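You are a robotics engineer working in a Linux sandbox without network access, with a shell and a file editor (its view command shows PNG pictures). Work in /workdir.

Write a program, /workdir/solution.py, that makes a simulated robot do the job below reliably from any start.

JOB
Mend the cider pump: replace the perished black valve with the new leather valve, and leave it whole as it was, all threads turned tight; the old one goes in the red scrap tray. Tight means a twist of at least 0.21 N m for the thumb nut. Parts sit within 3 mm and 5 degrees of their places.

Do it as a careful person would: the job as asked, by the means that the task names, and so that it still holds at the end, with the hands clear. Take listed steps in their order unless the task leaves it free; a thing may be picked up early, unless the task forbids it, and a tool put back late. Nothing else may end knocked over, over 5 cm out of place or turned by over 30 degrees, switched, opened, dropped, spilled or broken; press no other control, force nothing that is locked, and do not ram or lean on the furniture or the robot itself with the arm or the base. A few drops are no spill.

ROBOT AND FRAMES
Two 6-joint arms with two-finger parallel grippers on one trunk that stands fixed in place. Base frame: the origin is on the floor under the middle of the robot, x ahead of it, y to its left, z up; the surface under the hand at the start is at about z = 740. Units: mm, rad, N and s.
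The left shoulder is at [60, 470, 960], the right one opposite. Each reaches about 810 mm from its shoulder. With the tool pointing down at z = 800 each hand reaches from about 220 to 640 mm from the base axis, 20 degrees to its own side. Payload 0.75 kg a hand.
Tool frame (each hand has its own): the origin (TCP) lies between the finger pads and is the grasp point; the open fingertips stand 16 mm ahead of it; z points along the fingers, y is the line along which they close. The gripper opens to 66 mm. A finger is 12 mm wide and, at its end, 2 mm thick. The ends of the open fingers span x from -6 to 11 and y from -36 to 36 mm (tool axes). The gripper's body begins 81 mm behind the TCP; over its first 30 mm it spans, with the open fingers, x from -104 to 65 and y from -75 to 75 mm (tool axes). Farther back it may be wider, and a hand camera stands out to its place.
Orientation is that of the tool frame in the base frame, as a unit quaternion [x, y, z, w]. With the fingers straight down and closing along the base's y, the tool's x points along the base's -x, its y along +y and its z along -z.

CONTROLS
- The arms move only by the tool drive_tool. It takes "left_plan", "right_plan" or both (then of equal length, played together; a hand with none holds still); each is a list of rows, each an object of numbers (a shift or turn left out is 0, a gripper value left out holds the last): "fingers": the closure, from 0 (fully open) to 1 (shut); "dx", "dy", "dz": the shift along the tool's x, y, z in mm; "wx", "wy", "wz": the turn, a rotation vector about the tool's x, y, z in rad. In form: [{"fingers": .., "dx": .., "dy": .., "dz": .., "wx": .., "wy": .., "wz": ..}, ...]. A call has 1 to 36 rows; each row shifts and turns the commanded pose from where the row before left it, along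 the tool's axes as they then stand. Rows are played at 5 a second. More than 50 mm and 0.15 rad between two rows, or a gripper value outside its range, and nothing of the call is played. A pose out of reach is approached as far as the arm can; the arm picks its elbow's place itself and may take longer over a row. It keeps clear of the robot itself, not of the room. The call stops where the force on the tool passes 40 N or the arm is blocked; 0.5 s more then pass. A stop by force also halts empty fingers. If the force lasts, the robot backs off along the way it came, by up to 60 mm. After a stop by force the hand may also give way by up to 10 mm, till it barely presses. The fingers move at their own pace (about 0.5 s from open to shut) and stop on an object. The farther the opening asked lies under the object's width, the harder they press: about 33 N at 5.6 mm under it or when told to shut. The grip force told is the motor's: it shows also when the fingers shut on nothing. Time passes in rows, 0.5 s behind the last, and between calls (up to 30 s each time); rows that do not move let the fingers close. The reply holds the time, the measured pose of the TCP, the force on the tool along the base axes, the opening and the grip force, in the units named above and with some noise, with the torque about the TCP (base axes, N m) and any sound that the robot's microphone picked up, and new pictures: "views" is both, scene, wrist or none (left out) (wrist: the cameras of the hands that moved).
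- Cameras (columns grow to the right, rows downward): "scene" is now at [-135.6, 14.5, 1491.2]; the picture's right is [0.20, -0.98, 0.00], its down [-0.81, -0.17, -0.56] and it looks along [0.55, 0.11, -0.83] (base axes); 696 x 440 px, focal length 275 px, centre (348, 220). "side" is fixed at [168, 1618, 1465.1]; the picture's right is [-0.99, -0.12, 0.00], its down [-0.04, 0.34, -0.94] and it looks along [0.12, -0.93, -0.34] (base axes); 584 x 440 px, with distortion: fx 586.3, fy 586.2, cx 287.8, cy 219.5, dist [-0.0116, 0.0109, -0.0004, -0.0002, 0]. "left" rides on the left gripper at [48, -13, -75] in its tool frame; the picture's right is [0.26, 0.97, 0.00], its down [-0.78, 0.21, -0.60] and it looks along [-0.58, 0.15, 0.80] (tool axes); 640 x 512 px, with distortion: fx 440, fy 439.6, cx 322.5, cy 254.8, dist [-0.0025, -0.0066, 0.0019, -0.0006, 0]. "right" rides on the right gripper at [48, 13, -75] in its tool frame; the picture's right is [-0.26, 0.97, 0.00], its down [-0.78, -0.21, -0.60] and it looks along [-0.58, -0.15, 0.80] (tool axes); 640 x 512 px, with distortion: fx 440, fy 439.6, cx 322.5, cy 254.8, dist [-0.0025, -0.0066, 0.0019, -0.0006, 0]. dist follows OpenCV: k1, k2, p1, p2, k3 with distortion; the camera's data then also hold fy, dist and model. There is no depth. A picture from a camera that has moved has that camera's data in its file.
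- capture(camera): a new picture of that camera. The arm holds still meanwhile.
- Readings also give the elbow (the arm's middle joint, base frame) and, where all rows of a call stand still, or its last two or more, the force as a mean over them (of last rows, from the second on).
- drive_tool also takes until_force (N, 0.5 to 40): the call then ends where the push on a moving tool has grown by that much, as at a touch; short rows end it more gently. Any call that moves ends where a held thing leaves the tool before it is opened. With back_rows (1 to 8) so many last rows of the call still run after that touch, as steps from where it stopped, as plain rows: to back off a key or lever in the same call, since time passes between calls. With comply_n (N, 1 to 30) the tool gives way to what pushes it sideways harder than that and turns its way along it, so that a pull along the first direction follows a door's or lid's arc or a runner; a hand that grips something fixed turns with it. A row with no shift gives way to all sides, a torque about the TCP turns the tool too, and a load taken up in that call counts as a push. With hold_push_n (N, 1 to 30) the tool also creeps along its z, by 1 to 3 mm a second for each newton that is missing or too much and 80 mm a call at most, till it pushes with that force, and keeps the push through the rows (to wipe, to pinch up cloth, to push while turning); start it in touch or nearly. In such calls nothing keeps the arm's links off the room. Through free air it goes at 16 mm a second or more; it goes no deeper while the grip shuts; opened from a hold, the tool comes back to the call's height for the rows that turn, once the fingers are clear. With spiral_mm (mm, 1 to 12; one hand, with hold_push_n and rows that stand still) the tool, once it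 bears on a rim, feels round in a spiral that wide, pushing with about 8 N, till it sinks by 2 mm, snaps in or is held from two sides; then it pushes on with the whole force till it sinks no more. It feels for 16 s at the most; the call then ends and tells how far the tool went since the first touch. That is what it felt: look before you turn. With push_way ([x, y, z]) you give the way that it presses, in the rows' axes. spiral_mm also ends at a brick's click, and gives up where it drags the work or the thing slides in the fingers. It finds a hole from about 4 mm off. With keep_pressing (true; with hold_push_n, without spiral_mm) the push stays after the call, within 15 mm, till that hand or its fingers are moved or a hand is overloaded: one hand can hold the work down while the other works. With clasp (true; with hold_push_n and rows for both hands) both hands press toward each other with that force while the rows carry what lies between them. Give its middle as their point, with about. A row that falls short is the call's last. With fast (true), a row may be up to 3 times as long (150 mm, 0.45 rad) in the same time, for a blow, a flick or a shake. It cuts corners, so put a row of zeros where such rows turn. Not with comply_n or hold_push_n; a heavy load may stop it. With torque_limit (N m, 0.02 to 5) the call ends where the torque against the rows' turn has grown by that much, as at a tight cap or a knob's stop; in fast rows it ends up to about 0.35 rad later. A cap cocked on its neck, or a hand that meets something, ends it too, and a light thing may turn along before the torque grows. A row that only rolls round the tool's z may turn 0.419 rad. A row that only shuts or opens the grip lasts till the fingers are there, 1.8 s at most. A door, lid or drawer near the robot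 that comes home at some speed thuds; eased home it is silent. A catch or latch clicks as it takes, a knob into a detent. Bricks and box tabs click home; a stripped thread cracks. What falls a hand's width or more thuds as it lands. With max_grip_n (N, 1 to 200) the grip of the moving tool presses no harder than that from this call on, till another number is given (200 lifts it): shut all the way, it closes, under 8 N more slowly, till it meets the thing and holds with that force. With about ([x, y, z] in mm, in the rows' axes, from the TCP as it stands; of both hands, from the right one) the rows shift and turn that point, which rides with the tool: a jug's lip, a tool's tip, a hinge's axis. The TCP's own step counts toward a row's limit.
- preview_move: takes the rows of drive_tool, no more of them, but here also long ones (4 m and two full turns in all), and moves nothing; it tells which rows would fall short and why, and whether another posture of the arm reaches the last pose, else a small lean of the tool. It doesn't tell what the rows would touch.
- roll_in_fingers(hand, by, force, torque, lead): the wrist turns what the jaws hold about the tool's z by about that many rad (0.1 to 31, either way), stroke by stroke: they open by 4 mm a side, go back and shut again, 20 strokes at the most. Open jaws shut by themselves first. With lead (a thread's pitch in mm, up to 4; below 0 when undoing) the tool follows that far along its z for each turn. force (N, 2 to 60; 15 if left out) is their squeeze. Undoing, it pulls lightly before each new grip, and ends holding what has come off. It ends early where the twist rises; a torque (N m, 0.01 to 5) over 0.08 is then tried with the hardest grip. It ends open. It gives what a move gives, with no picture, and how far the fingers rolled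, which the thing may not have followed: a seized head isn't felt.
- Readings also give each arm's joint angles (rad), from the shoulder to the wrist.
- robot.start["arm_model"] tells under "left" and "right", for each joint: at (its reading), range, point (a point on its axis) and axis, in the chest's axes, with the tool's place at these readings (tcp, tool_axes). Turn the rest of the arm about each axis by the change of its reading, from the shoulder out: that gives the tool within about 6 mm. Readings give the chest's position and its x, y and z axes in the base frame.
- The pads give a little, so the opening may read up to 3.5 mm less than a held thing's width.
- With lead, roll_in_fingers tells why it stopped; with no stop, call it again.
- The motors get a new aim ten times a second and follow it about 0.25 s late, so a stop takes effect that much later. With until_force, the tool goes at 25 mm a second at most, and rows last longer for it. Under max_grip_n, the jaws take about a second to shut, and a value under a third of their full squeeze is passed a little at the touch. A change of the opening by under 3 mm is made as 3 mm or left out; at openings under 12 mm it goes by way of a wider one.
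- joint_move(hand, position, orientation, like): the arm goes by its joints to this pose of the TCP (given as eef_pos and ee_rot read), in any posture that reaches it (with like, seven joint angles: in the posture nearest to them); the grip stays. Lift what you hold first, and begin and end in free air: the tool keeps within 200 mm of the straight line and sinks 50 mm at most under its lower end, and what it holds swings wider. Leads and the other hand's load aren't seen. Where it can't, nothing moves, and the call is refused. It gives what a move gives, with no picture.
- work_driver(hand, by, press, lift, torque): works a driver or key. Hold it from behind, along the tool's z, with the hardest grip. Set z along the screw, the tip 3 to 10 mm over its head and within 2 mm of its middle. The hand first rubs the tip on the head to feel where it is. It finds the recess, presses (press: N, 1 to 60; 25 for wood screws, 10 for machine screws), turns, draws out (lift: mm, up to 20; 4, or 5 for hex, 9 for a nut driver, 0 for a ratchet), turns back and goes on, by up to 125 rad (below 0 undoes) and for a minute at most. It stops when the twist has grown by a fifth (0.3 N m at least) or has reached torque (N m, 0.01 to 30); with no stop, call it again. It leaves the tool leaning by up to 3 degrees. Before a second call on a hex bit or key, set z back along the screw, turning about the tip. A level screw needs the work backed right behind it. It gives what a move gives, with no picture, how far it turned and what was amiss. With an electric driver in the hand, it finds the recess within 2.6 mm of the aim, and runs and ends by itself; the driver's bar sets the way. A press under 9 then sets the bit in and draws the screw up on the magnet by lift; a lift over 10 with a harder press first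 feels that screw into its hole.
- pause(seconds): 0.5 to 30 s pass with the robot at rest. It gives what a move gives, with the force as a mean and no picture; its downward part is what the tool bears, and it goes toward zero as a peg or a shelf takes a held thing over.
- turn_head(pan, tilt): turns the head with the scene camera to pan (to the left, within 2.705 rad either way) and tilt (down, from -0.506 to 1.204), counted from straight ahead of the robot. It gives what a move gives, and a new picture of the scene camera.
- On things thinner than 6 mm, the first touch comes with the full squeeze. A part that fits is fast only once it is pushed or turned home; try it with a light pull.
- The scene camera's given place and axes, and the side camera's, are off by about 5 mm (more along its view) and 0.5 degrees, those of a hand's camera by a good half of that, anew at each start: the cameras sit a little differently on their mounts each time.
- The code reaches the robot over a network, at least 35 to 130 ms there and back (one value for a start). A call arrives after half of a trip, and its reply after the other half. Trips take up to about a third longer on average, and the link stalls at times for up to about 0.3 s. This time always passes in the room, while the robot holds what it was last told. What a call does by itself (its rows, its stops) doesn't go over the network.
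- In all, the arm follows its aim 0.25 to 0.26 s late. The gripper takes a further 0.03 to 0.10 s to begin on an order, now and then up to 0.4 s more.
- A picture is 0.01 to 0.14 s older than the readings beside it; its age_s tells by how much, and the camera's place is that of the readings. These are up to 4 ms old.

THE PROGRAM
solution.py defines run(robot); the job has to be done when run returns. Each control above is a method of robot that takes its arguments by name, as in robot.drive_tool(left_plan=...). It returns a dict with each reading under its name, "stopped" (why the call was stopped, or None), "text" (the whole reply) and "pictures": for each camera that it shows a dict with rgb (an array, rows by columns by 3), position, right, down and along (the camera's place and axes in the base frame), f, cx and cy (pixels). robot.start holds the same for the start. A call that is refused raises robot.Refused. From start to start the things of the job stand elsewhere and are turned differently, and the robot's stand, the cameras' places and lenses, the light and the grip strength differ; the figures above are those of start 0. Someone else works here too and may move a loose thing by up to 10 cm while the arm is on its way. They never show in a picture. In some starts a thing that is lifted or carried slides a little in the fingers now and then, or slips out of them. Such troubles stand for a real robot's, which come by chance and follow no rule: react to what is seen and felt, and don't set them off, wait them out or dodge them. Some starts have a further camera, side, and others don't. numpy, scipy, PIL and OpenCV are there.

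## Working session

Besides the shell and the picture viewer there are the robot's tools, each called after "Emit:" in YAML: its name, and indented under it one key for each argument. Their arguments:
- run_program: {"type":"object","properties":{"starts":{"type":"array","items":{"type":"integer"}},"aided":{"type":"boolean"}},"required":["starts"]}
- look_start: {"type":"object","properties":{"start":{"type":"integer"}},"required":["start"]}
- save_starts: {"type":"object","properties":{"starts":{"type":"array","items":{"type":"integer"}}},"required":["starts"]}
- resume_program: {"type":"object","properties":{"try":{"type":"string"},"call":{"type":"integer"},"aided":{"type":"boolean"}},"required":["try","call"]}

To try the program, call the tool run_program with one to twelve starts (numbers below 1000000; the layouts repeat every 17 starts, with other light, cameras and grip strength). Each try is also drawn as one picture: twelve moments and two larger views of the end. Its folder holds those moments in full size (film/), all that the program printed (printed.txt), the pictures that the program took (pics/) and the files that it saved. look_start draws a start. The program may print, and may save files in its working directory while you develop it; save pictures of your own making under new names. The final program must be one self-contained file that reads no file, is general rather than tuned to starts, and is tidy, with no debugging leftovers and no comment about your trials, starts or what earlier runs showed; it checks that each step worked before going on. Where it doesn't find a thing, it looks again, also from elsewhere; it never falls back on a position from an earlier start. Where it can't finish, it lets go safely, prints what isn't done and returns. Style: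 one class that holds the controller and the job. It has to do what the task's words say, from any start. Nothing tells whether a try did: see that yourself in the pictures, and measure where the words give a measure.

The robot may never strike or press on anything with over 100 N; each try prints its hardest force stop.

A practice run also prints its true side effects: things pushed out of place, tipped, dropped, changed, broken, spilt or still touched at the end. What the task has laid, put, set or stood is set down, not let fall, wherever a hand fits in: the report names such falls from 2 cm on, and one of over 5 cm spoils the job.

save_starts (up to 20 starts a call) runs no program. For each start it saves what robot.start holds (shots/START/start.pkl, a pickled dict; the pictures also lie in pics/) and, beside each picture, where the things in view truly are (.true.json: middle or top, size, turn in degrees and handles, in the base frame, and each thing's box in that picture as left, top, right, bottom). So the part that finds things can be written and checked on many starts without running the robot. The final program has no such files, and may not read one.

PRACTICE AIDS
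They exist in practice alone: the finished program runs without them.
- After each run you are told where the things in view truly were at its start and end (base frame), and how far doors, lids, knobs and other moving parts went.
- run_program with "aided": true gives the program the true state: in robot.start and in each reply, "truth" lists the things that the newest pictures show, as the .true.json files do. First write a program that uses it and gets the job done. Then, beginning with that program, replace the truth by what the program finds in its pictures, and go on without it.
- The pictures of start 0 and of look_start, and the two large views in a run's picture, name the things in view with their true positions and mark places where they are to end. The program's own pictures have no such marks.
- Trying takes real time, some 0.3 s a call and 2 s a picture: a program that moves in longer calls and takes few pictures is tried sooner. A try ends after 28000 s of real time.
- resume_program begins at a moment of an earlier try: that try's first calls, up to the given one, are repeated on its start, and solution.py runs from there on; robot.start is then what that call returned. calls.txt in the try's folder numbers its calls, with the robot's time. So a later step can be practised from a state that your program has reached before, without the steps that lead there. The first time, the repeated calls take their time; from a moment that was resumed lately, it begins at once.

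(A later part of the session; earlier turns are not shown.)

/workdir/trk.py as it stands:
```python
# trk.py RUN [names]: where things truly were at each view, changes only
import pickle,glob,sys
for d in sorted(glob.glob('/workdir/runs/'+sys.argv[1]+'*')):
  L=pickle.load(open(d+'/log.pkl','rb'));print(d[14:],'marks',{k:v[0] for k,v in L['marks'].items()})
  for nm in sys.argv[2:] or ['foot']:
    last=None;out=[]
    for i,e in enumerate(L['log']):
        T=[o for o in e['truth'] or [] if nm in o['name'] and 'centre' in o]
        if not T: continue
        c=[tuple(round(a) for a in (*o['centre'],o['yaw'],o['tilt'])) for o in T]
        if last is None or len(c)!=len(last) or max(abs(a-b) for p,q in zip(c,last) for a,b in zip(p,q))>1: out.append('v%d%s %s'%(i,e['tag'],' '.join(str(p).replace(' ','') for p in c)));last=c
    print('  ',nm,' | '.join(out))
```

```bash
cd /workdir; cat src/e_arm.py src/f_body.py src/o_plan.py; cat dev.py mk.sh
```

```text
# ---------------------------------------------------------------- the arms

DOWN = np.diag([-1.0, 1.0, -1.0])
MOVING = [0, 1, 3, 4, 5, 6]


def aimed(way, lean):
    """The tool's axes when it leans from straight down toward the heading way, the jaws closing level."""
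    return turn(UP * way) @ turn((0, -lean, 0)) @ DOWN


def make_arm(model, chest):
    """The six moving joints of an arm, as they stand at the model's readings, in the base frame."""
    points = apply(chest, np.array(model['point'])[MOVING])
    return Record(at=np.array(model['at'])[MOVING], limits=np.array(model['range'])[MOVING], points=points,
                  axes=unit(np.array(model['axis'])[MOVING] @ chest[:3, :3].T), shoulder=points[1],
                  tool=chest @ frame(model['tcp'], Rotation.from_matrix(np.array(model['tool_axes']).T).as_matrix()))


def forward(arm, joints):
    """The tool's pose, the joints' points, and how the TCP shifts and the tool turns with each joint."""
    total, points, axes = np.eye(4), [], []
    turns = Rotation.from_rotvec(arm.axes * (joints - arm.at)[:, None]).as_matrix()
    for point, axis, rotation in zip(arm.points, arm.axes, turns):
        points.append(apply(total, point))
        axes.append(total[:3, :3] @ axis)
        total = total @ frame(point - rotation @ point, rotation)
    tool = total @ arm.tool
    return tool, np.array(points), np.hstack([np.cross(axes, tool[:3, 3] - points), axes]).T


def angle_about(axis, a, b):
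    return np.arctan2(axis @ np.cross(a, b), a @ b - (a @ axis) * (b @ axis))


def solve(arm, pose):
    """The joints for a pose, elbow up and wrist bent forward; None if it is out of reach."""
    shoulder, elbow, wrist = arm.points[1], arm.points[2], arm.points[4]
    goal = apply(pose @ inverse(arm.tool), wrist) - shoulder
    upper, fore = elbow - shoulder, wrist - elbow
    cosine = (goal @ goal - upper @ upper - fore @ fore) / (2 * np.linalg.norm(upper) * np.linalg.norm(fore))
    if abs(cosine) >= 1:
        return None
    change = np.zeros(6)
    change[2] = np.arccos(cosine) - angle_about(arm.axes[2], upper, fore)
    change[0] = angle_about(arm.axes[0], wrist - shoulder, goal)
    change[1] = angle_about(arm.axes[1], upper + turn(arm.axes[2] * change[2]) @ fore,
                            turn(-arm.axes[0] * change[0]) @ goal)
    rest = (turn(arm.axes[0] * change[0]) @ turn(arm.axes[1] * (change[1] + change[2]))).T
    rest = rest @ pose[:3, :3] @ arm.tool[:3, :3].T
    along, pointing = unit(fore), arm.tool[:3, 2]
    change[4] = np.arccos(np.clip(along @ rest @ pointing, -1, 1)) - angle_about(arm.axes[4], along, pointing)
    change[3] = angle_about(arm.axes[3], pointing, rest @ pointing)
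    rest = (turn(arm.axes[3] * change[3]) @ turn(arm.axes[4] * change[4])).T @ rest
    change[5] = angle_about(arm.axes[5], arm.tool[:3, 0], rest @ arm.tool[:3, 0])
    return wrap(arm.at + change)


def ease(arm, joints):
    """How far (rad) the joints are from their stops, a straight elbow and a straight wrist."""
    if joints is None:
        return -1.0
    return min(np.min(joints - arm.limits[:, 0]), np.min(arm.limits[:, 1] - joints),
               joints[2] - 0.27, joints[4] - 0.2)


# The tool truly lies off its reading by offsets of the joints, of the arm's stand and of the tool's flange.
ERROR_SPREAD = np.r_[[0.007] * 3, [0.035] * 3, [0.003] * 12, [5.0] * 3, [0.01] * 3, [1.5] * 3, [0.006] * 3]
ERROR_REST = np.r_[[0.7] * 3, [0.004] * 3]


def carried(offset):
    """How a small shift and turn of a body at one point shows at another point, offset from it."""
    link = np.eye(6)
    link[:3, 3:] = np.cross(np.eye(3), offset).T
    return link


def error_terms(arm, joints):
    tool, _, slopes = forward(arm, joints)
    return np.hstack([slopes, slopes * np.sin(joints), slopes * np.cos(joints),
                      carried(tool[:3, 3] - arm.shoulder), np.kron(np.eye(2), tool[:3, :3])])


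# A joint trails its aim by a sag, plus its play in the way that it goes, plus a jerk of chance (rad).
# The terms of that lag are, in sixes: an offset of the commanded pose; and for each joint a passing offset,
# its sag per N m of the arm's weight and of a load, its least play, and its further play per N m.
LAG_MEAN = np.ravel([[0] * 6, [0] * 6, (0, 3.2, 1.5, 7, 2, 0), (0, 3, 3.9, 15.4, 9.2, 0), (2.7, 3, 1, 4, 4, 2.5),
                     (0, 1.8, 1.7, 0, 0, 0)]) / 1000
LAG_SPREAD = np.ravel([(4000, 4000, 7000, 14, 14, 10), [2.5] * 6, (0, 0.8, 1, 4, 4, 0), (0, 0.7, 1, 3.3, 2.3, 0),
                       (0.7, 2, 1.5, 1, 1, 0.8), (0, 0.4, 0.5, 0, 0, 0)]) / 1000
JERK = np.array([0.002, 0.003, 0.003, 0.0025, 0.003, 0.003])
JOINT_SETS = np.array([[number >> joint & 1 for joint in range(6)] for number in range(1, 64)], bool)


def torques(arm, joints, pull):
    """What each joint bears of the arm's own weight, and of an upward pull of the hand with that force."""
    tool, points, slopes = forward(arm, joints)
    elbow, wrist, hand, tip = (np.cross(slopes[3:].T, spot - points)[:, 2] / 1000
                               for spot in (points[2], points[4], apply(tool, UP * -110), tool[:3, 3]))
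    return 6.9 * elbow * (np.arange(6) < 2) + 2.9 * wrist + 8.8 * hand, pull * tip


def reserve(arm, joints, pull):
    """How much more torque (N m) the shoulder could give while the hand pulls upward with that force."""
    weight, load = torques(arm, joints, pull)
    return 10.3 - abs(weight[1] + 0.77 * load[1])


def lag_terms(arm, joints, pivot, pull):
    """How the sag and the play of each joint depend on the terms, while the hand pulls upward with that force."""
    tool, _, slopes = forward(arm, joints)
    weight, load = torques(arm, joints, pull)
    offset = np.linalg.solve(slopes, carried(tool[:3, 3] - pivot))
    return (np.hstack([offset, np.eye(6), np.diag(weight), np.diag(load), np.zeros((6, 12))]),
            np.hstack([np.zeros((6, 24)), np.eye(6), np.diag(np.abs(weight + 0.66 * load))]))


def forget(motors, first, kept):
    """Keeps only a share of what is known about six terms of the lag."""
    keep = np.ones(len(LAG_MEAN))
    keep[first:first + 6] = kept
    motors.lag = LAG_MEAN + keep * (motors.lag - LAG_MEAN)
    motors.doubt = motors.doubt * np.outer(keep, keep) + np.diag((1 - keep ** 2) * LAG_SPREAD ** 2)


def gap(pose, goal, point):
    """The shift of a point that rides with the pose, and the turn, that lead to the goal."""
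    return np.r_[apply(goal, point) - apply(pose, point), turn_of(goal @ inverse(pose))]


def between(poses, step, angle):
    """The poses with so many more between them that no piece is longer than the step and the angle."""
    dense = poses[:1]
    for a, b in zip(poses, poses[1:]):
        shift, twist = b[:3, 3] - a[:3, 3], turn_of(inverse(a) @ b)
        count = int(max(1, np.ceil(np.linalg.norm(shift) / step), np.ceil(np.linalg.norm(twist) / angle)))
        dense += [frame(a[:3, 3] + shift * share, a[:3, :3] @ turn(twist * share))
                  for share in np.arange(1, count + 1) / count]
    return dense


def paced(arm, path, pace):
    """The joint path cut into rows of about pace mm, shorter at both ends."""
    tools = [forward(arm, joints)[0] for joints in path]
    lengths = [max(np.linalg.norm(b[:3, 3] - a[:3, 3]), min(300, 9 * pace) * np.linalg.norm(turn_of(inverse(a) @ b)))
               for a, b in zip(tools, tools[1:])]
    along = np.cumsum([0] + lengths) + np.arange(len(path)) * 1e-6
    rows = np.arange(int(along[-1] / pace + 2.5))
    marks = np.cumsum(np.minimum(np.minimum(rows + 1, len(rows) - rows), 2.5))
    return np.column_stack([np.interp(marks / marks[-1] * along[-1], along, column) for column in np.array(path).T])


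def rows_through(poses):
    steps = [inverse(a) @ b for a, b in zip(poses, poses[1:])]
    return [dict(zip(('dx', 'dy', 'dz', 'wx', 'wy', 'wz'), map(float, np.r_[step[:3, 3], turn_of(step)])))
            for step in steps]


def best_step(slopes, error):
    """The joint step that best takes out the error, sparing joints since each one that moves also jerks."""
    best = (np.inf, None)
    for chosen in JOINT_SETS:
        step = np.zeros(6)
        part = slopes[:, chosen]
        step[chosen] = np.linalg.solve(part.T @ part + np.eye(chosen.sum()) / 0.05 ** 2, part.T @ error)
        cost = np.sum((slopes @ step - error) ** 2) + np.sum((part * JERK[chosen]) ** 2)
        if cost < best[0]:
            best = (cost, step)
    return best[1]

# ---------------------------------------------------------------- the room that a hand takes up

# Cross sections of a finger along the tool's z: z, least and most x, least and most y beyond the half opening.
FINGER_SECTIONS = np.array([(-76, -21, 21, 0, 24), (-62, -27, 28, 4, 24), (-46, -27, 28, 5, 23),
                            (-20, -15, 19, 3, 14), (0, -8, 13, 1, 6.5), (16.4, -2, 8, 0, 1.5)], float)
HAND_BOXES = [((-21, -75, -104), (21, 75, -74)), ((-104, -27, -142), (-50, 27, -88)),
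              ((-50, -20, -136), (-21, 20, -96)), ((21, -28, -95), (62, 28, -66)),
              ((-32, -32, -160), (45, 32, -104)), ((-32, -32, -222), (32, 32, -160))]


def box(low, high, girth=0.0):
    return Record(stuff=OTHER, place=frame(np.add(low, high) / 2), half=np.abs(np.subtract(high, low)) / 2 + girth)


def finger_section(z):
    return [np.interp(z, FINGER_SECTIONS[:, 0], column) for column in FINGER_SECTIONS.T[1:]]


def finger_skin():
    points = []
    for z in np.linspace(FINGER_SECTIONS[0, 0], FINGER_SECTIONS[-1, 0], 19):
        x0, x1, y0, y1 = finger_section(z)
        points += [(x, y, z) for x in np.linspace(x0, x1, int((x1 - x0) / 6) + 2) for y in (y0, y1)]
        points += [(x, (y0 + y1) / 2, z) for x in (x0, x1)]
    return np.array(points)


HAND_SKIN, FINGER_SKIN = skin([box(low, high) for low, high in HAND_BOXES], 9.0), finger_skin()


def hand_skin(width, tips=True):
    fingers = FINGER_SKIN if tips else FINGER_SKIN[FINGER_SKIN[:, 2] < 3]
    return np.vstack([HAND_SKIN] + [finger_points(fingers, width, side) for side in (-1, 1)])


def limb(arm, joints, width, girth):
    """The hand and forearm as a thing in the tool's axes, grown by the girth."""
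    tool, points, _ = forward(arm, joints)
    solids = [box(low, high, girth) for low, high in HAND_BOXES]
    solids.append(pipe(OTHER, 36 + girth, *apply(inverse(tool), points[[4, 2]])))
    for side, (low, high) in product((-1, 1), ((-76, -40), (-40, -20), (-20, -7), (-7, 5), (5, 16))):
        x0, x1, y0, y1 = finger_section(0.7 * low + 0.3 * high)
        solids.append(box(*finger_points([(x0, y0, low), (x1, y1, high)], width, side), girth))
    return Record(solids=solids, radius=np.inf, top=np.inf)


def room(arm, joints, tool, points, scene):
    """How much room the forearm and the points (tool axes) have, in margins, which grow away from the TCP."""
    elbow, wrist = forward(arm, joints)[1][[2, 4]]
    margins = np.r_[2 + 0.05 * np.linalg.norm(points, axis=1), [12] * 6]
    girths = np.r_[np.zeros(len(points)), [36] * 6]
    points = np.vstack([apply(tool, points), np.linspace(wrist, elbow, 6)])
    least = min(3.0, np.min((points[:, 2] - TABLE - girths) / margins))
    behind = points[:, 0] < 280
    if behind.any():
        least = min(least, np.min((distance(ROBOT, np.eye(4), points[behind]) - girths[behind]) / margins[behind]))
    for thing, pose in scene:
        away, reach = points - pose[:3, 3], girths + 3 * margins
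        near = (np.hypot(away[:, 0], away[:, 1]) < thing.radius + reach) & (away[:, 2] < thing.top + reach)
        if near.any():
            least = min(least, np.min((distance(thing.solids, pose, points[near]) - girths[near]) / margins[near]))
    return least


def turned(hold, angle, upright):
    """The hold turned anticlockwise about the part's axis, or else about the tool's own."""
    return standing(0, 0, 0, angle) @ hold if upright else hold @ standing(0, 0, 0, -angle)


def longest_run(flags):
    """Where the longest run of true flags begins, and how long it is."""
    changes = np.flatnonzero(np.diff(np.r_[0, flags, 0]))
    return max(zip(changes[::2], changes[1::2] - changes[::2]), key=lambda run: run[1], default=(0, 0))


def safest(merits):
    """Of merits all round a circle, the best one among good neighbours."""
    near = sum(np.roll(np.maximum(merits, 0), shift) * (9 - abs(shift)) for shift in range(-8, 9))
    return int(np.argmax(merits + near / 400))

    # ------------------------------------------------------------ finding room

    def outside(self, hand):
        """Points, in the tool's axes, all over the hand and what it holds."""
        back = inverse(self.tool(hand))
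        return np.vstack([hand_skin(self.width(hand))] + [apply(back @ self.pose(name), PARTS[name].skin)
                                                          for name in self.group(hand)[1:]])

    def merit(self, hand, tools, points, scene):
        """From 1 down, how well the arm reaches all the poses and how much room it has there."""
        arm, worst, postures = self.arms[hand], 1.0, []
        for tool in tools:
            postures.append(self.joints_for(hand, tool))
            worst = min(worst, ease(arm, postures[-1]) / (0.3 if tool is tools[0] else 0.12))
            if worst < 0.2:
                return worst
        for tool, joints in zip(tools, postures):
            worst = min(worst, room(arm, joints, tool, points, scene))
            if worst < 0.2:
                break
        return worst

    def merits(self, hand, name, tools):
        """The merit and the joints of each pose for gripping the part or letting go; the wrist stays off the back."""
        thing = PARTS[name]
        points, scene = hand_skin(thing.opening, tips=False), self.scene(self.group(name))
        weight = thing.weight + PARTS['head'].weight * (name == 'plunger')
        merits = [-1.0 if tool[0, 2] < -0.15 and tool[0, 3] - 230 * tool[0, 2] > 490 else
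                  self.merit(hand, [tool, backed(tool, up=thing.lift), backed(tool, thing.standoff)], points, scene)
                  for tool in tools]
        postures = [self.joints_for(hand, tool) if merit > 0 else np.zeros(6) for tool, merit in zip(tools, merits)]
        if weight:
            merits = np.minimum(merits, [reserve(self.arms[hand], joints, weight) for joints in postures])
        return np.array(merits), np.array(postures)

    def strain(self, name, first, last):
        """What it costs in merit to carry the part from one posture to another; a tall one has to stay upright."""
        change = np.abs(last - first).max(-1)
        return 0.03 * change + (change > 1.9) * (name in TALL)

    def best_turn(self, name, parent, place, turns):
        """The turn of its place at which the held part is best set down, and the merit of that."""
        hand, places = self.holder(name), [place @ standing(0, 0, 0, angle) for angle in turns]
        merits, postures = self.merits(hand, name, [self.goal(name, parent, option) for option in places])
        merits = merits - self.strain(name, self.joints(hand), postures)
        return places[safest(merits)], merits.max()

    def passable(self, hand, path, ends, points, scene):
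        """Whether the path keeps room enough, but for what it lacks close to its ends (pairs of place and room)."""
        arm, lean = self.arms[hand], self.tool(hand)[2, :3]
        if path is None or np.abs(np.diff(path, axis=0)).max(initial=0) > 0.4:
            return False
        for joints in path[2::4] + path[::4] + path[1::2]:
            tool = self.tool_at(hand, joints)
            needed = min([1.8] + [slack - 0.3 + np.linalg.norm(tool[:3, 3] - place) / 45 for place, slack in ends])
            tilted = self.held(hand) in TALL and np.linalg.norm(tool[2, :3] - lean) > 0.15
            if ease(arm, joints) < 0.02 or tilted or room(arm, joints, tool, points, scene) < needed:
                return False
        return True

    def route(self, hand, goal):
        """A clear way to the goal as joint paths: drawing back, crossing over, and coming in."""
        start, points = self.tool(hand), self.outside(hand)
        scene = self.scene(self.group(hand)) + self.partner(hand, 40)
        ends = [(tool[:3, 3], room(self.arms[hand], self.joints(hand), tool, points, scene)) for tool in (start, goal)]
        for detours in (SHORT_DETOURS, WIDE_DETOURS):
            ways = [[(start, [], 0)], [(goal, [], 0)]]
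            for (found, end), (back, up, inward, aside, lean) in product(zip(ways, (start, goal)), detours[1:]):
                way = heading(self.arms[hand].shoulder - end[:3, 3])
                via, sideways = backed(end, back, up), level(way + np.pi / 2)
                via = nudged(via, np.r_[level(way) * inward + sideways * aside, sideways * lean], via[:3, 3])
                leg = self.straight(hand, start, via) if end is start else self.straight(hand, via, goal)
                if self.passable(hand, leg, ends, points, scene):
                    found.append((via, leg, back + up + inward + abs(aside) + 200 * lean))
            pairs = sorted(product(*ways), key=lambda pair: pair[0][2] + pair[1][2])
            for ((first, leaving, _), (last, coming, _)), crossing in product(pairs, (self.straight, self.swing)):
                across = crossing(hand, first, last)
                if self.passable(hand, across, ends, points, scene):
                    return leaving, across, coming
        raise RuntimeError(f'I find no clear way for the {hand} hand')

    def travel(self, hand, goal):
        self.rest(PARTNER[hand])
        self.follow(hand, goal)

    def follow(self, hand, goal):
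        paces = (14, 22, 14) if self.held(hand) in TALL else (22, 38, 22)
        for path, pace in zip(self.route(hand, goal), paces):
            if path and self.glide(hand, path, pace):
                raise LookupError('foot')

    def rest(self, hand):
        """Takes the hand out of the way, high up on its own side."""
        if not self.motors[hand].resting:
            self.follow(hand, frame((300, 380 * SIDES[hand], 1060), DOWN))
            self.motors[hand].resting = True

    def parking(self, name):
        """Free places on the table for the part, the handiest first."""
        here, size = self.pose(name)[:2, 3], PARTS['head' if name == 'plunger' else name].radius
        scene, places = self.scene(self.group(name)), []
        for x, y in PARKING:
            spot = np.array([[x, y, TABLE + 3], [x, y, TABLE + 20]])
            free = min(distance(thing.solids, pose, spot).min() for thing, pose in scene) - size
            cost = np.linalg.norm(spot[0, :2] - here) + 3 * max(0, 70 - free) + 2 * max(0, 180 - abs(y))
            if name in TALL:
                cost += sum(8 * max(0, 230 - np.linalg.norm(spot[0, :2] - self.pose(site)[:2, 3] + (60, 0)))
                            for site in ('foot', 'dish', 'tray')) + 5 * max(0, 240 - abs(y))
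            elif name in NUTS:
                cost -= 1.5 * x
            if free > 25:
                places.append((cost, x, y))
        return [standing(x, y, TABLE) for _, x, y in sorted(places)]

    def grip_for(self, name, targets, hands, keep_yaw=False, leans=None):
        """The hand and hold that take the part from where it stands to the first target that serves."""
        source, best, tables = self.pose(name), Record(merit=0.45, hand=None), {}
        for target, lean, hand in product(targets, leans or PARTS[name].leans, hands):
            holds = [grasp(name, way, lean) for way in TURNS]
            if (hand, lean) not in tables:
                tables[hand, lean] = self.merits(hand, name, [source @ hold for hold in holds])
            here, first = tables[hand, lean]
            if here.max() <= best.merit:
                continue
            there, last = self.merits(hand, name, [target @ hold for hold in holds])
            merits = np.minimum(here[:, None], there) - self.strain(name, first[:, None], last)
            merits = merits.diagonal() if keep_yaw else merits.max(1)
            if merits.max() > best.merit:
                best = Record(merit=merits.max() + 0.05, hand=hand, hold=holds[safest(merits)], target=target)
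            if best.merit > 0.85:
                break
        return best if best.hand else None

    def own_hands(self, name):
        """Both hands, the one on the part's side first."""
        aside = self.pose(name)[1, 3] - (self.pose('foot')[1, 3] if name in NUTS else 0)
        return sorted(SIDES, key=lambda hand: -SIDES[hand] * aside)

    def turning(self, name, hands, arcs):
        """The best strokes for a nut, by rolling an upright wrist or in true arcs about the rod; None if none."""
        seat, scene = self.pose('foot') @ SEATS[name], self.scene([name])
        points, best = hand_skin(PARTS[name].opening, tips=False), None
        longest = 1.1 if arcs else 1.3
        for lean, hand in product(STROKE_LEANS if arcs else STROKE_LEANS[:3], hands):
            bonus = -8 * lean - 0.15 * hands.index(hand)
            radial = heading(-apply(inverse(seat), self.arms[hand].shoulder))
            for slant in (0.0,) if arcs or not lean else (0.0, -0.35, 0.35, -0.7, 0.7):
                if best and best.score > longest + bonus - 0.01:
                    break
                base = grasp(name, radial + slant, lean)
                first, count = longest_run([
                    ease(self.arms[hand], self.joints_for(hand, backed(tool, PARTS[name].standoff, 7))) > 0.05
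                    and self.merit(hand, [tool, backed(tool, up=7)], points, scene) > 0.6
                    for tool in (seat @ turned(base, way, arcs) for way in TURNS)])
                span = min(0.1 * (count - 1), longest)
                if span > 0.55 and (not best or span + bonus > best.score):
                    best = Record(score=span + bonus, hand=hand, span=span, lean=lean, arcs=arcs,
                                  hold=turned(base, TURNS[first] + 0.05 * (count - 1), arcs))
        return best

    def strokes_for(self, name, rolls=True):
        hands = self.own_hands(name)
        strokes = rolls and self.turning(name, hands, False) or self.turning(name, hands, True)
        if strokes is None:
            raise RuntimeError(f'neither hand can turn the {name}')
        return strokes

import pickle,time,traceback
np.set_printoptions(suppress=True,linewidth=200,precision=1)
MAXREC=3
TRUE={'plunger':'pump plunger','foot':'cider pump foot','barrel':'copper barrel','head':'pump head','guard':'valve guard','old valve':'perished black valve','new valve':'new leather valve','tray':'red scrap tray'}
class Counted:
    def __init__(s,r,n=0): s.r=r;s.n=n;s.start=r.start;s.Refused=r.Refused;s.truth=None
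    def __getattr__(s,k):
        def call(**a):
            out=getattr(s.r,k)(**a);s.n+=1
            if k=='capture': s.truth=out.get('truth')
            for l in out['text'].split('\n'):
                if 'sound' in l.lower() or 'hear' in l.lower(): print('  #%d SOUND'%s.n,l[:150])
            if out.get('stopped'): print('  #%d STOP'%s.n,out['stopped'][:130])
            return out
        return call
class Dev(PumpMender):
    STATE=('motors','belief','doubt','mounts','things','arms')
    def __init__(s,robot):
        s.log=[];s.calls=[];s.marks={};s.first=0
        s.nrec=0
        if RESUME and robot.start['time']>5:
            L=pickle.load(open('/workdir/runs/%s/log.pkl'%RESUME[0],'rb'));n,st=L['marks'][RESUME[1]]
            s.robot=Counted(robot,n);s.now=st.pop('now');s.__dict__.update(pickle.loads(st['p']));s.first=RESUME[1];s.slots=st['slots'];s.marks={k:v for k,v in L['marks'].items() if k<RESUME[1]}
            assert abs(robot.start['time']-s.now['time'])<3,'not the resumed moment'
            if s.things.pop('knob',0):
                for n in ('plunger','head'): s.things[n]=Record(parent='foot',place=SEATS[n].copy())
            for m in s.motors.values():
                if not hasattr(m,'pivot'): m.pivot=np.array([280.,0,1090]);m.lag=LAG_MEAN;m.doubt=np.diag(LAG_SPREAD**2)
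        else: super().__init__(Counted(robot))
    def p(s,*a): print('  #%d t%.0f'%(s.robot.n,s.now['time']),*a)
    def drive(s,h,rows,**o):
        r=super().drive(h,rows,**o);m=s.motors[h]
        s.calls.append(dict(n=s.robot.n,h=h,aim=m.aim.copy(),q=s.joints(h),lag=m.lag.copy(),pivot=m.pivot,F=np.array(s.now[h+'_contact_force']),M=np.array(s.now[h+'_wrist_torque']),w=s.width(h),stop=r,tool=s.tool(h),rows=len(rows),fing='fingers' in rows[0] or 'dx' not in rows[0],held=s.group(h)[1:2]))
        return r
    def view(s,h):
        v=super().view(h);v.i=len(s.log)
        s.log.append(dict(h=h,tag='#%d'%s.robot.n,jpg=cv2.imencode('.jpg',v.rgb,[1,95])[1],pose=v.pose,focal=v.focal,centre=v.centre,mount=s.mounts[h],width=s.width(h),tool=s.tool(h),truth=s.robot.truth,world={n:s.pose(n) for n in s.things},hiding=v.hiding,parents={n:t.parent for n,t in s.things.items()},fits=[]))
        return v
    def match(s,view,name,guesses,spread,reach):
        global fit
        old=fit;got=[]
        def spy(*a): got.append(old(*a));return got[-1]
        fit=spy
        try: r=super().match(view,name,guesses,spread,reach)
        finally: fit=old
        if got:
            b=r or max(got,key=lambda f:f.quality+f.colour/2)
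            s.log[view.i]['fits'].append((name,s.shape(name)[1],b.pose,view.pose,r is not None,b.quality,b.colour,b.count))
            s.p('v%d %s %s q%.2f c%.2f n%d'%(view.i,name,'ok' if r else 'BAD',b.quality,b.colour,b.count),'d',b.pose[:3,3]-guesses[0][:3,3] if len(guesses)==1 else b.pose[:3,3],'tilt %.1f'%np.degrees(np.arccos(min(1,b.pose[2,2]))),s.err(name,b.pose) if name!='foot' else '')
        return r
    def err(s,name,pose):
        T=[o for o in s.robot.truth or [] if 'centre' in o and o['name']==TRUE.get(name,'thumb nut')]
        if not T: return ''
        o=min(T,key=lambda o:np.linalg.norm(pose[:2,3]-o['centre'][:2]));c=apply(pose,(0,-17.5*(name=='head'),o['size'][2]/2-(name=='head')))
        F=[o for o in s.robot.truth if 'centre' in o and o['name']==TRUE['foot']]
        off=np.r_[s.pose('foot')[:2,3]-F[0]['centre'][:2],0] if F else 0
        return 'err %s true %s yaw %.0f tilt %.0f'%(c-o['centre']-off,o['centre'],o['yaw'],o['tilt'])
    def slide(s,h,goal,point,end,stride=5.):
        n=s.robot.n;r=super().slide(h,goal,point,end,stride);s.p('slide to %.0f x%d: %.1f aside'%(end,s.robot.n-n,r),np.degrees(gap(s.tool(h),goal,point)[3:]),gap(s.tool(h),goal,point)[:2],'F',s.now[h+'_contact_force']);return r
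    def settle(s,h,goal,within,point=(0,0,0),tries=8):
        n=s.robot.n;super().settle(h,goal,within,point,tries);g=gap(s.tool(h),goal,point);s.p('settle x%d'%(s.robot.n-n),g[:3],np.degrees(g[3:]))
    def clamp(s,h,n):
        try: super().clamp(h,n)
        finally: s.p('clamp',h,n,s.width(h),s.now[h+'_gripper_force'])
    def comes_away(s,h):
        z=s.tool(h)[2,3];r=super().comes_away(h);s.p('pull',r,'%.1f'%(s.tool(h)[2,3]-z),s.width(h));return r
    def wring(s,n,k): c=s.robot.n;r=super().wring(n,k);s.p('wring %.2f x%d'%(r,s.robot.n-c),s.width(k.hand));return r
    def recover(s,n):
        s.p('RECOVER',n,[l.strip()[-30:] for l in traceback.format_exception(s.why)[-3:-1] for l in l.split('\n')[:1]] if s.why else '');s.nrec+=1
        if s.nrec>MAXREC: raise RuntimeError('dev limit')
        super().recover(n)
    why=None
    def rise(s,n,p): r=super().rise(n,p);s.p('rise %.1f'%r);return r
    def pass_gate(s,n,p,g): s.p('gate',n,g);super().pass_gate(n,p,g)
    def turning(s,n,hands,arcs):
        b=super().turning(n,hands,arcs)
        if b: s.p('turning',arcs,b.hand,'span %.1f lean %.2f'%(b.span,b.lean))
        return b
    def take(s,n,g): s.p('take',n,g.hand,'lean %.2f merit %.2f to'%(np.arccos(min(1,-g.hold[2,2])),g.merit),g.target[:3,3]);super().take(n,g)
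    def follow(s,h,g):
        t=s.now['time'];super().follow(h,g);s.p('went',h,g[:3,3],'off',s.tool(h)[:3,3]-g[:3,3],'%.0fs'%(s.now['time']-t))
    def steps(s): return super().steps()[s.first:LAST]
    def persist(s,step,*a):
        k=s.first;s.first+=1;s.p('=== STEP',k,a[0])
        s.marks[k]=(s.robot.n,dict(p=pickle.dumps({n:getattr(s,n) for n in s.STATE}),slots=s.slots,now={n:v for n,v in s.now.items() if n!='pictures'}))
        def spy(*a):
            try: return step(*a)
            except LookupError as e: s.why=e;raise
        super().persist(spy,*a)
def run(robot):
    import sys,os,io,contextlib
    d=Dev(robot);buf=io.StringIO()
    try:
        with contextlib.redirect_stdout(buf):
            try: d.mend()
            except Exception: print(traceback.format_exc())
    finally:
        t=buf.getvalue();open('dev.txt','w').write(t);pickle.dump(dict(log=d.log,marks=d.marks,calls=d.calls,arms=d.arms),open('log.pkl','wb'))
        print('t%.0f'%d.now['time'],' | '.join([l.strip()[:110] for l in t.split('\n') if any(k in l for k in ('RECOVER','Stopped','SOUND','Error','could not'))][:8]),'| steps done:',t.count('Done:'))
#!/bin/sh
# mk.sh: final program; mk.sh dev [LAST [RUN STEP]]: with the logging subclass, stopping before step LAST, resuming at STEP of RUN
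cd /workdir
if [ "$1" = dev ]; then
 cat src/[a-y]_*.py dev.py > solution.py
 echo "LAST=${2:-None}" >> solution.py
 if [ -n "$3" ]; then echo "RESUME=('$3',$4)" >> solution.py; grep "STEP $4 " runs/$3/dev.txt; else echo "RESUME=None" >> solution.py; fi
else cat src/[a-z]_*.py > solution.py; fi
python3 -m py_compile solution.py
```

```bash
cd /workdir; ls runs | tail -5; python3 trk.py 039_start0 "valve guard" 2>&1 | tail -20; cut -c1-170 runs/039_start0/dev.txt | head -150
```

```text
035_start0
036_start9
037_start0
038_start0
039_start0
039_start0 marks {0: 0, 1: 20, 2: 166, 3: 338, 4: 370, 5: 400, 6: 429, 7: 473, 8: 513}
   valve guard v10#404 (389,64,799,-107,0) | v12#414 (390,63,829,-107,1) | v13#418 (283,-118,784,165,0) | v14#429 (284,-121,753,165,0) | v30#518 (331,-91,753,168,0) | v35#538 (331,-92,777,168,0) | v36#540 (281,-80,783,171,0) | v37#551 (284,-77,753,170,0) | v40#564 (284,-77,774,170,0) | v41#566 (282,-81,783,172,0) | v42#578 (286,-77,753,170,0) | v45#592 (285,-78,776,170,1) | v46#594 (282,-80,784,172,0) | v47#605 (284,-77,753,170,0)
  #338 t560 === STEP 3 plunger
  #338 t560 take plunger left lean 1.00 merit 1.03 to [285. 320. 740.]
  #340 t568 went left [352.5  68.8 978. ] off [1.1 1.2 8.8] 3s
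  #341 t568 v0 foot BAD q0.00 c0.57 n0 d [0. 0. 0.] tilt 0.0 
  #341 t568 v0 foot BAD q0.00 c0.57 n0 d [0. 0. 0.] tilt 0.0 
  #341 t568 v0 plunger ok q0.86 c1.00 n82 d [0.8 1.7 1.9] tilt 0.0 err [-0.2  1.7  2.4] true [390.0, 64.0, 875.0] yaw -107 tilt 0
  #342 t570 settle x0 [ 0.5  1.2 -0.9] [ 0.2  0.2 -0. ]
  #343 t570 v1 foot BAD q0.81 c0.42 n78 d [-2.7 -1.6  2.9] tilt 1.3 
  #343 t570 v1 foot BAD q0.81 c0.42 n78 d [-2.7 -1.6  2.9] tilt 1.3 
  #343 t570 v1 plunger ok q0.91 c1.00 n103 d [-1.  -0.3  0.7] tilt 0.1 err [-1.2  1.5  3.1] true [390.0, 64.0, 875.0] yaw -107 tilt 0
  #345 t574 settle x1 [ 0.3  0.1 -0.4] [ 0.1 -0.3 -0.1]
  #347 t576 clamp left plunger 34.0 32.9
  #355 t584 slide to 100 x8: 100.2 aside [0.5 0.2 0.1] [-0.  -1.5] F [1.3, -4.3, -8.4]
  #356 t584 v2 plunger ok q0.92 c1.00 n90 d [0.2 0.4 0.8] tilt 1.0 err [-0.   2.6  4. ] true [388.0, 65.0, 975.0] yaw -107 tilt 1
  #358 t592 went left [283.  318.2 912.6] off [ 0.9 -1.1  1.3] 7s
  #359 t592 v3 plunger ok q0.84 c1.00 n89 d [-0.1  0.5 -0. ] tilt 0.2 err [-3.   4.1  3.8] true [284.0, 316.0, 832.0] yaw -53 tilt 1
  #360 t594 settle x0 [-0.   0.7 -0.3] [ 0.   0.  -0.4]
  #366 t600 slide to -14 x6: 3.7 aside [-1.3 -0.2  0.6] [-2.4 -1.4] F [-3.3, -1.5, 11.8]
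  #370 t604 v4 plunger ok q0.88 c1.00 n88 d [-1.  -2.1  2.5] tilt 0.3 err [-2.   4.3  3. ] true [283.0, 316.0, 802.0] yaw -53 tilt 0
Done: lift out the plunger with the head
  #370 t604 === STEP 4 barrel
  #370 t604 take barrel left lean 0.90 merit 1.03 to [285. 200. 740.]
  #373 t618 went left [402.  107.8 909.9] off [-1.1 -0.2  0.4] 10s
  #374 t618 v5 foot ok q0.85 c0.85 n227 d [-2.9  7.7 -0.8] tilt 1.9 
  #374 t618 v5 barrel ok q0.92 c0.83 n161 d [ 0.2 -0.4 -0.2] tilt 0.2 err [-0.9 -0.3 -0.2] true [390.0, 64.0, 836.0] yaw -107 tilt 0
  #375 t621 settle x0 [-0.9  0.6 -1.2] [ 0.2  0.2 -0. ]
  #376 t621 v6 foot ok q0.87 c0.85 n215 d [ 1.6 -1.8  0.3] tilt 0.7 
  #376 t621 v6 barrel ok q0.96 c0.86 n140 d [-0.2 -0.2 -0.1] tilt 0.1 err [-0.9 -0.6 -0.2] true [390.0, 64.0, 836.0] yaw -107 tilt 0
  #378 t624 settle x1 [ 0.3  0.2 -1.2] [-0.2  0.   0.4]
  #380 t627 clamp left barrel 55.1 33.2
  #384 t631 slide to 42 x4: 41.4 aside [ 0.7  0.6 -0.5] [ 0.8 -0.3] F [4.0, -3.3, -9.3]
  #385 t631 v7 barrel ok q0.90 c0.93 n219 d [1.5 2.2 0.4] tilt 1.9 err [0.3 1.  0.5] true [387.0, 65.0, 877.0] yaw -106 tilt 1
  #387 t637 went left [287.1 199.9 862.5] off [-0.4 -0.1 -0.3] 6s
  #388 t637 v8 barrel ok q0.95 c0.90 n223 d [-1.2  0.6 -0.1] tilt 1.6 err [-3.2  0.6 -0.4] true [283.0, 200.0, 822.0] yaw -168 tilt 2
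  #389 t640 settle x0 [ 0.5 -0.4  0.3] [0.1 0.  0.1]
  #396 t647 slide to -14 x7: -0.7 aside [ 0.3 -0.2 -0.1] [ 0.4 -0. ] F [-2.4, 5.3, 15.5]
  #400 t650 v9 barrel ok q0.82 c0.78 n207 d [0.1 0.6 0. ] tilt 0.3 err [-2.7  0.   0. ] true [283.0, 201.0, 790.0] yaw -168 tilt 0
Done: lift off the barrel
  #400 t650 === STEP 5 guard
  #400 t650 take guard left lean 0.75 merit 0.95 to [ 285. -120.  740.]
  #403 t665 went left [358.1  72.3 851.8] off [-1.   0.1 -1.1] 11s
  #404 t665 v10 foot ok q0.85 c0.62 n494 d [0.1 0.8 2. ] tilt 0.5 
  #404 t665 v10 guard ok q0.85 c1.00 n295 d [-0.5  0.2  0.1] tilt 0.1 err [-0.4  0.2  0.6] true [389.0, 64.0, 799.0] yaw -107 tilt 0
  #405 t667 settle x0 [-0.1  0.4 -1. ] [-0.   0.2 -0.4]
  #406 t667 v11 foot ok q0.86 c0.76 n502 d [-0.1  0.8  0. ] tilt 0.1 
  #406 t667 v11 guard ok q0.88 c1.00 n338 d [ 0.8 -0.  -0.3] tilt 0.2 err [0.3 0.2 0.3] true [389.0, 64.0, 799.0] yaw -107 tilt 0
  #407 t669 settle x0 [ 0.7 -0.1 -1.2] [-0.   0.   0.1]
  #409 t672 clamp left guard 43.7 32.8
  #413 t676 slide to 30 x4: 29.6 aside [0.4 0.3 0.2] [-0.4  0.7] F [2.0, -3.3, -1.9]
  #414 t676 v12 guard ok q0.93 c1.00 n378 d [ 0.3 -0.3 -0. ] tilt 0.7 err [-0.   0.3 -0.2] true [390.0, 63.0, 829.0] yaw -107 tilt 1
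  #417 t685 went left [ 285.8 -116.1  802.3] off [-0.4  1.  -1. ] 9s
  #418 t685 v13 guard ok q0.90 c1.00 n374 d [ 0.1 -0.4 -0.4] tilt 0.3 err [-2.2 -1.1  0.1] true [283.0, -118.0, 784.0] yaw 165 tilt 0
  #419 t687 settle x0 [0.2 0.5 0.5] [ 0.2  0.2 -0.2]
  #425 t694 slide to -14 x6: 0.4 aside [ 0.2 -0.1 -0.2] [-0.8  2.4] F [-3.1, 8.0, 11.1]
  #429 t697 v14 guard ok q0.86 c1.00 n305 d [ 0.   0.2 -0. ] tilt 0.2 err [-2.2 -1.1  0.5] true [284.0, -121.0, 753.0] yaw 165 tilt 0
Done: take out the valve guard
  #429 t697 === STEP 6 old valve
  #429 t697 take old valve right lean 0.75 merit 0.92 to [ 460.6 -170.7  748.8]
  #433 t709 went left [ 300.  380. 1060.] off [0.2 1.3 0.3] 8s
  #434 t713 went right [352.6  57.4 841.7] off [ 1.   2.3 12. ] 4s
  #435 t713 v15 foot ok q0.88 c0.52 n581 d [1.2 1.6 2.1] tilt 0.5 
  #436 t715 settle x0 [-0.2 -1.5 -0.9] [-0.1  0.4  0.1]
  #437 t715 v16 foot ok q0.82 c0.72 n646 d [-0.1 -0.7  0.5] tilt 0.1 
  #446 t726 settle x8 [-0.2 -0.9 -1.8] [-0.2 -0.7 -0.3]
  #448 t728 clamp right old valve 24.4 33.5
  #451 t731 slide to 32 x3: 33.3 aside [-0.1  0.  -0.2] [ 0.3 -0.3] F [1.4, 5.0, -5.0]
  #452 t731 v17 old valve ok q0.79 c0.96 n143 d [ 0.4  0.2 -0.6] tilt 3.7 err [-1.8 -0.1 -0.3] true [390.0, 66.0, 824.0] yaw -107 tilt 0
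  #454 t738 went right [ 456.5 -168.5  808.2] off [ 0.7 -1.  -1.1] 7s
  #455 t738 v18 old valve ok q0.81 c0.96 n143 d [ 0.4 -0.4 -0.2] tilt 1.1 err [0.7 1.  1.6] true [459.0, -173.0, 787.0] yaw -150 tilt 4
  #456 t740 settle x0 [1.6 0.2 1.4] [ 0.1 -0.2 -0.1]
  #465 t749 slide to -14 x9: -4.0 aside [ 0.4  0.7 -0.4] [-2.1 -1.7] F [-2.2, -4.8, 12.1]
  #469 t753 v19 old valve ok q0.79 c0.77 n143 d [ 1.5 -0.4 -3.8] tilt 0.3 err [ 2.4 -0.4  1.1] true [460.0, -169.0, 753.0] yaw -150 tilt 0
  #471 t758 went right [ 366.5 -177.7  917. ] off [0.5 1.  1.8] 4s
  #472 t758 v20 tray ok q0.62 c0.76 n296 d [-1.6 -6.7 -4.7] tilt 2.4 err [-0.2  0.3  0.6] true [457.0, -178.0, 752.0] yaw -85 tilt 0
  #473 t758 v21 old valve ok q0.88 c0.51 n83 d [-0.6  8.1  4.3] tilt 0.4 err [0.4 0.6 0.6] true [460.0, -169.0, 753.0] yaw -150 tilt 0
Done: lay the old valve in the scrap tray
  #473 t758 === STEP 7 new valve
  #473 t758 take new valve left lean 0.60 merit 1.03 to [390.8  64.  782. ]
  #475 t763 went right [ 300. -380. 1060.] off [0.  0.1 0.1] 3s
  #476 t767 went left [428.9 356.5 812.2] off [-1.  -0.5  0.8] 3s
  #477 t767 v22 new valve ok q0.78 c0.28 n151 d [ 4.2  5.6 -3.6] tilt 1.1 err [-0.8 -0.  -0.7] true [450.0, 390.0, 753.0] yaw -90 tilt 0
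  #478 t769 settle x0 [-0.4  0.6 -0.3] [ 0.1 -0.1  0.1]
  #479 t769 v23 new valve ok q0.78 c0.25 n176 d [ 1.4  3.  -1.9] tilt 0.5 err [ 0.8  3.2 -2.5] true [450.0, 390.0, 753.0] yaw -90 tilt 0
  #481 t772 settle x1 [ 0.6  0.1 -0.7] [ 0.4 -0.2 -0.3]
  #483 t774 clamp left new valve 24.4 33.0
  #486 t777 slide to 22 x3: 21.2 aside [-0.1  0.  -0.4] [-0.1 -0.1] F [2.5, -1.4, -5.9]
  #487 t777 v24 new valve ok q0.79 c0.49 n148 d [0.3 0.6 0. ] tilt 0.4 err [ 1.1  3.8 -2.3] true [450.0, 390.0, 774.0] yaw -90 tilt 0
  #490 t785 went left [384.2  64.9 838.4] off [ 0.1  0.7 -0.5] 8s
  #491 t785 v25 new valve ok q0.80 c0.28 n149 d [-0.1  0.   0. ] tilt 0.4 err [ 1.   0.8 -1.4] true [388.0, 64.0, 824.0] yaw -156 tilt 1
  #492 t790 went right [232.  -76.4 955.3] off [ 1.1 -0.3  1.3] 4s
  #493 t790 v26 foot ok q0.81 c0.76 n440 d [-1.5 -0.1 -0.8] tilt 0.2 
  #493 t790 v26 new valve ok q0.79 c0.16 n34 d [-1.2 -0.9 -2. ] tilt 0.6 err [-0.6 -0.6 -3.1] true [389.0, 64.0, 824.0] yaw -156 tilt 0
  #494 t794 went right [466.  -93.4 999.5] off [ 0.7 -0.  -1. ] 4s
  #495 t794 v27 foot ok q0.76 c0.73 n520 d [-0.  -3.6 -0.8] tilt 0.9 
  #495 t794 v27 new valve ok q0.81 c0.37 n51 d [ 0.7  0.6 -0.5] tilt 1.0 err [ 0.6  0.1 -3.8] true [389.0, 64.0, 824.0] yaw -156 tilt 0
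  #495 t794 gate new valve (15, -4, 'foot')
  #498 t797 slide to 17 x3: 16.6 aside [-0.4  0.6 -0.7] [-1.5  1.4] F [1.0, -0.6, 2.1]
  #504 t804 settle x6 [-0.6  0.2 -1.4] [-0.9  0.6 -0.6]
  #508 t808 slide to -4 x4: -3.1 aside [-1.4  0.2 -0.6] [ 0.3 -0.4] F [-2.4, 2.6, 3.0]
  #509 t808 v28 foot ok q0.75 c0.70 n518 d [ 0.6 -0.4  0.8] tilt 0.6 
  #509 t808 v28 new valve ok q0.83 c0.44 n33 d [-0.3 -0.   3.1] tilt 1.1 err [ 0.5  0.2 -0. ] true [388.0, 64.0, 791.0] yaw -155 tilt 1
  #509 t808 rise 0.5
  #513 t812 v29 foot ok q0.79 c0.74 n557 d [-0.2  0.3 -0. ] tilt 0.2 
  #513 t812 v29 new valve ok q0.98 c0.35 n58 d [-0.1 -1.2  0.1] tilt 0.1 err [ 0.7 -0.8  0.1] true [388.0, 64.0, 791.0] yaw -155 tilt 0
Done: seat the new valve
  #513 t812 === STEP 8 guard
  #513 t812 take guard left lean 0.75 merit 0.83 to [388.6  63.4 786. ]
  #515 t822 went right [ 300. -380. 1060.] off [-1.4  0.4 -1.8] 5s
  #517 t829 went left [293.8 -86.5 805.8] off [-0.7  1.4 -1.1] 7s
  #518 t829 v30 guard BAD q0.10 c1.00 n234 d [-0.1  8.4 -7.6] tilt 0.2 err [-44.9 -22.3  -7.1] true [331.0, -91.0, 753.0] yaw 168 tilt 0
  #518 t829 v30 guard BAD q0.25 c1.00 n90 d [ -1.5  28.8 -10.2] tilt 0.4 err [-46.2  -1.8  -9.8] true [331.0, -91.0, 753.0] yaw 168 tilt 0
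  #518 t829 RECOVER guard ['on.py", line 1419, in approach', 'ution.py", line 1141, in sight']
  #521 t838 went left [ 300.  380. 1060.] off [-1.3  0.4  0.5] 6s
  #522 t841 went right [ 106.7 -167.5 1093.7] off [-1.2  0.5  0.8] 3s
  #523 t841 v31 guard ok q0.86 c1.00 n80 d [329.2 -90.4 743. ] tilt 1.5 err [-1.4  0.8  3.5] true [331.0, -91.0, 753.0] yaw 168 tilt 0
  #524 t846 went right [ 237.3 -112.   916.2] off [1.1 0.1 1.3] 5s
  #525 t846 v32 guard ok q0.88 c1.00 n137 d [ 2.6 -0.7 -1.7] tilt 0.3 err [1.1 0.3 1.8] true [331.0, -91.0, 753.0] yaw 168 tilt 0
  #525 t846 take guard right lean 0.60 merit 1.05 to [285. -80. 740.]
  #527 t858 went right [ 352.9 -112.4  812.2] off [-0.1  0.7 -0.1] 5s
  #528 t858 v33 guard ok q0.83 c1.00 n271 d [ 1.6 -1.1 -0.4] tilt 0.6 err [ 2.6 -0.6  1.4] true [331.0, -91.0, 753.0] yaw 168 tilt 0
  #529 t860 settle x0 [-0.7  0.1 -0.1] [-0.2 -0.1 -0.1]
  #530 t860 v34 guard ok q0.84 c1.00 n311 d [ 0.   0.3 -0.1] tilt 0.5 err [ 2.6 -0.4  1.3] true [331.0, -91.0, 753.0] yaw 168 tilt 0
  #532 t863 settle x1 [-0.8 -0.2 -0.9] [ 0.   0.4 -0.1]
  #534 t866 clamp right guard 43.7 33.3
  #537 t869 slide to 22 x3: 22.8 aside [ 0.2 -0.1 -0.4] [0.8 0.5] F [4.5, 2.9, -5.7]
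  #538 t869 v35 guard ok q0.78 c1.00 n320 d [-0.2  0.2  0.1] tilt 0.3 err [1.4 0.1 0.2] true [331.0, -92.0, 777.0] yaw 168 tilt 0
  #539 t872 went right [286.5 -81.1 802.5] off [-1.9 -0.3 -1.3] 3s
  #540 t872 v36 guard ok q0.83 c1.00 n318 d [-0.2  0.1 -0. ] tilt 0.2 err [2.4 0.4 1.1] true [281.0, -80.0, 783.0] yaw 171 tilt 0
  #541 t874 settle x0 [0.8 0.7 0.2] [ 0.2 -0.  -0.3]
  #547 t880 slide to -14 x6: 0.3 aside [-0.5 -0.4  0.7] [-0.4 -2.3] F [-3.0, -6.7, 19.1]
  #551 t884 v37 guard ok q0.84 c1.00 n293 d [ 1.1 -0.5  0.7] tilt 0.5 err [ 2.8 -0.6  1.2] true [284.0, -77.0, 753.0] yaw 170 tilt 0
  #551 t884 take guard right lean 0.60 merit 1.05 to [285. -80. 740.]
  #553 t893 went right [308.  -99.1 811.6] off [-0.2 -0.8  0.3] 2s
  #554 t893 v38 guard ok q0.87 c1.00 n268 d [-0.   0.4  0.1] tilt 0.5 err [ 2.7 -0.3  1.4] true [284.0, -77.0, 753.0] yaw 170 tilt 0
  #555 t896 settle x0 [-1.  -0.5 -0.3] [-0.4  0.1 -0.1]
  #556 t896 v39 guard ok q0.87 c1.00 n313 d [-0.  -0.1 -0.1] tilt 0.5 err [ 2.7 -0.4  1.3] true [284.0, -77.0, 753.0] yaw 170 tilt 0
  #558 t899 settle x1 [ 0.1  0.7 -1.1] [ 0.1  0.1 -0. ]
  #560 t902 clamp right guard 43.7 32.9
  #563 t905 slide to 22 x3: 21.2 aside [ 0.2 -0.  -0.1] [-0.2  0.4] F [3.7, 3.7, -5.2]
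  #564 t905 v40 guard ok q0.83 c1.00 n316 d [-0.4  0.3 -0.2] tilt 0.7 err [ 2.5 -0.5  1.2] true [284.0, -77.0, 774.0] yaw 170 tilt 0
  #565 t907 went right [286.9 -81.9 803.3] off [-1.1 -1.1 -2. ] 3s
  #566 t907 v41 guard ok q0.80 c1.00 n316 d [-0.1  0.2 -0.1] tilt 0.3 err [2.1 0.5 0.4] true [282.0, -81.0, 783.0] yaw 172 tilt 0
  #567 t910 settle x0 [ 0.  -0.7 -0.3] [-0.  -0.3  0.1]
  #574 t917 slide to -14 x7: 0.2 aside [-0.7 -0.4  1.2] [-2.3 -2.4] F [-1.7, -2.0, 15.0]
  #578 t921 v42 guard ok q0.88 c1.00 n292 d [ 0.6 -1.  -0.1] tilt 0.5 err [ 2.3 -0.9  0.4] true [286.0, -77.0, 753.0] yaw 170 tilt 0
  #578 t921 take guard right lean 0.60 merit 1.05 to [285. -80. 740.]
  #580 t930 went right [309.7 -99.2 810.8] off [-0.1  0.4  0.6] 2s
  #581 t930 v43 guard ok q0.86 c1.00 n270 d [0.  0.5 0.9] tilt 0.5 err [ 2.3 -0.5  1.4] true [286.0, -77.0, 753.0] yaw 170 tilt 0
  #582 t932 settle x0 [-0.1  0.6  0.1] [-0.2  0.   0.1]
  #583 t932 v44 guard ok q0.86 c1.00 n312 d [-0.1 -0.1 -0.3] tilt 0.5 err [ 2.2 -0.6  1.1] true [286.0, -77.0, 753.0] yaw 170 tilt 0
```

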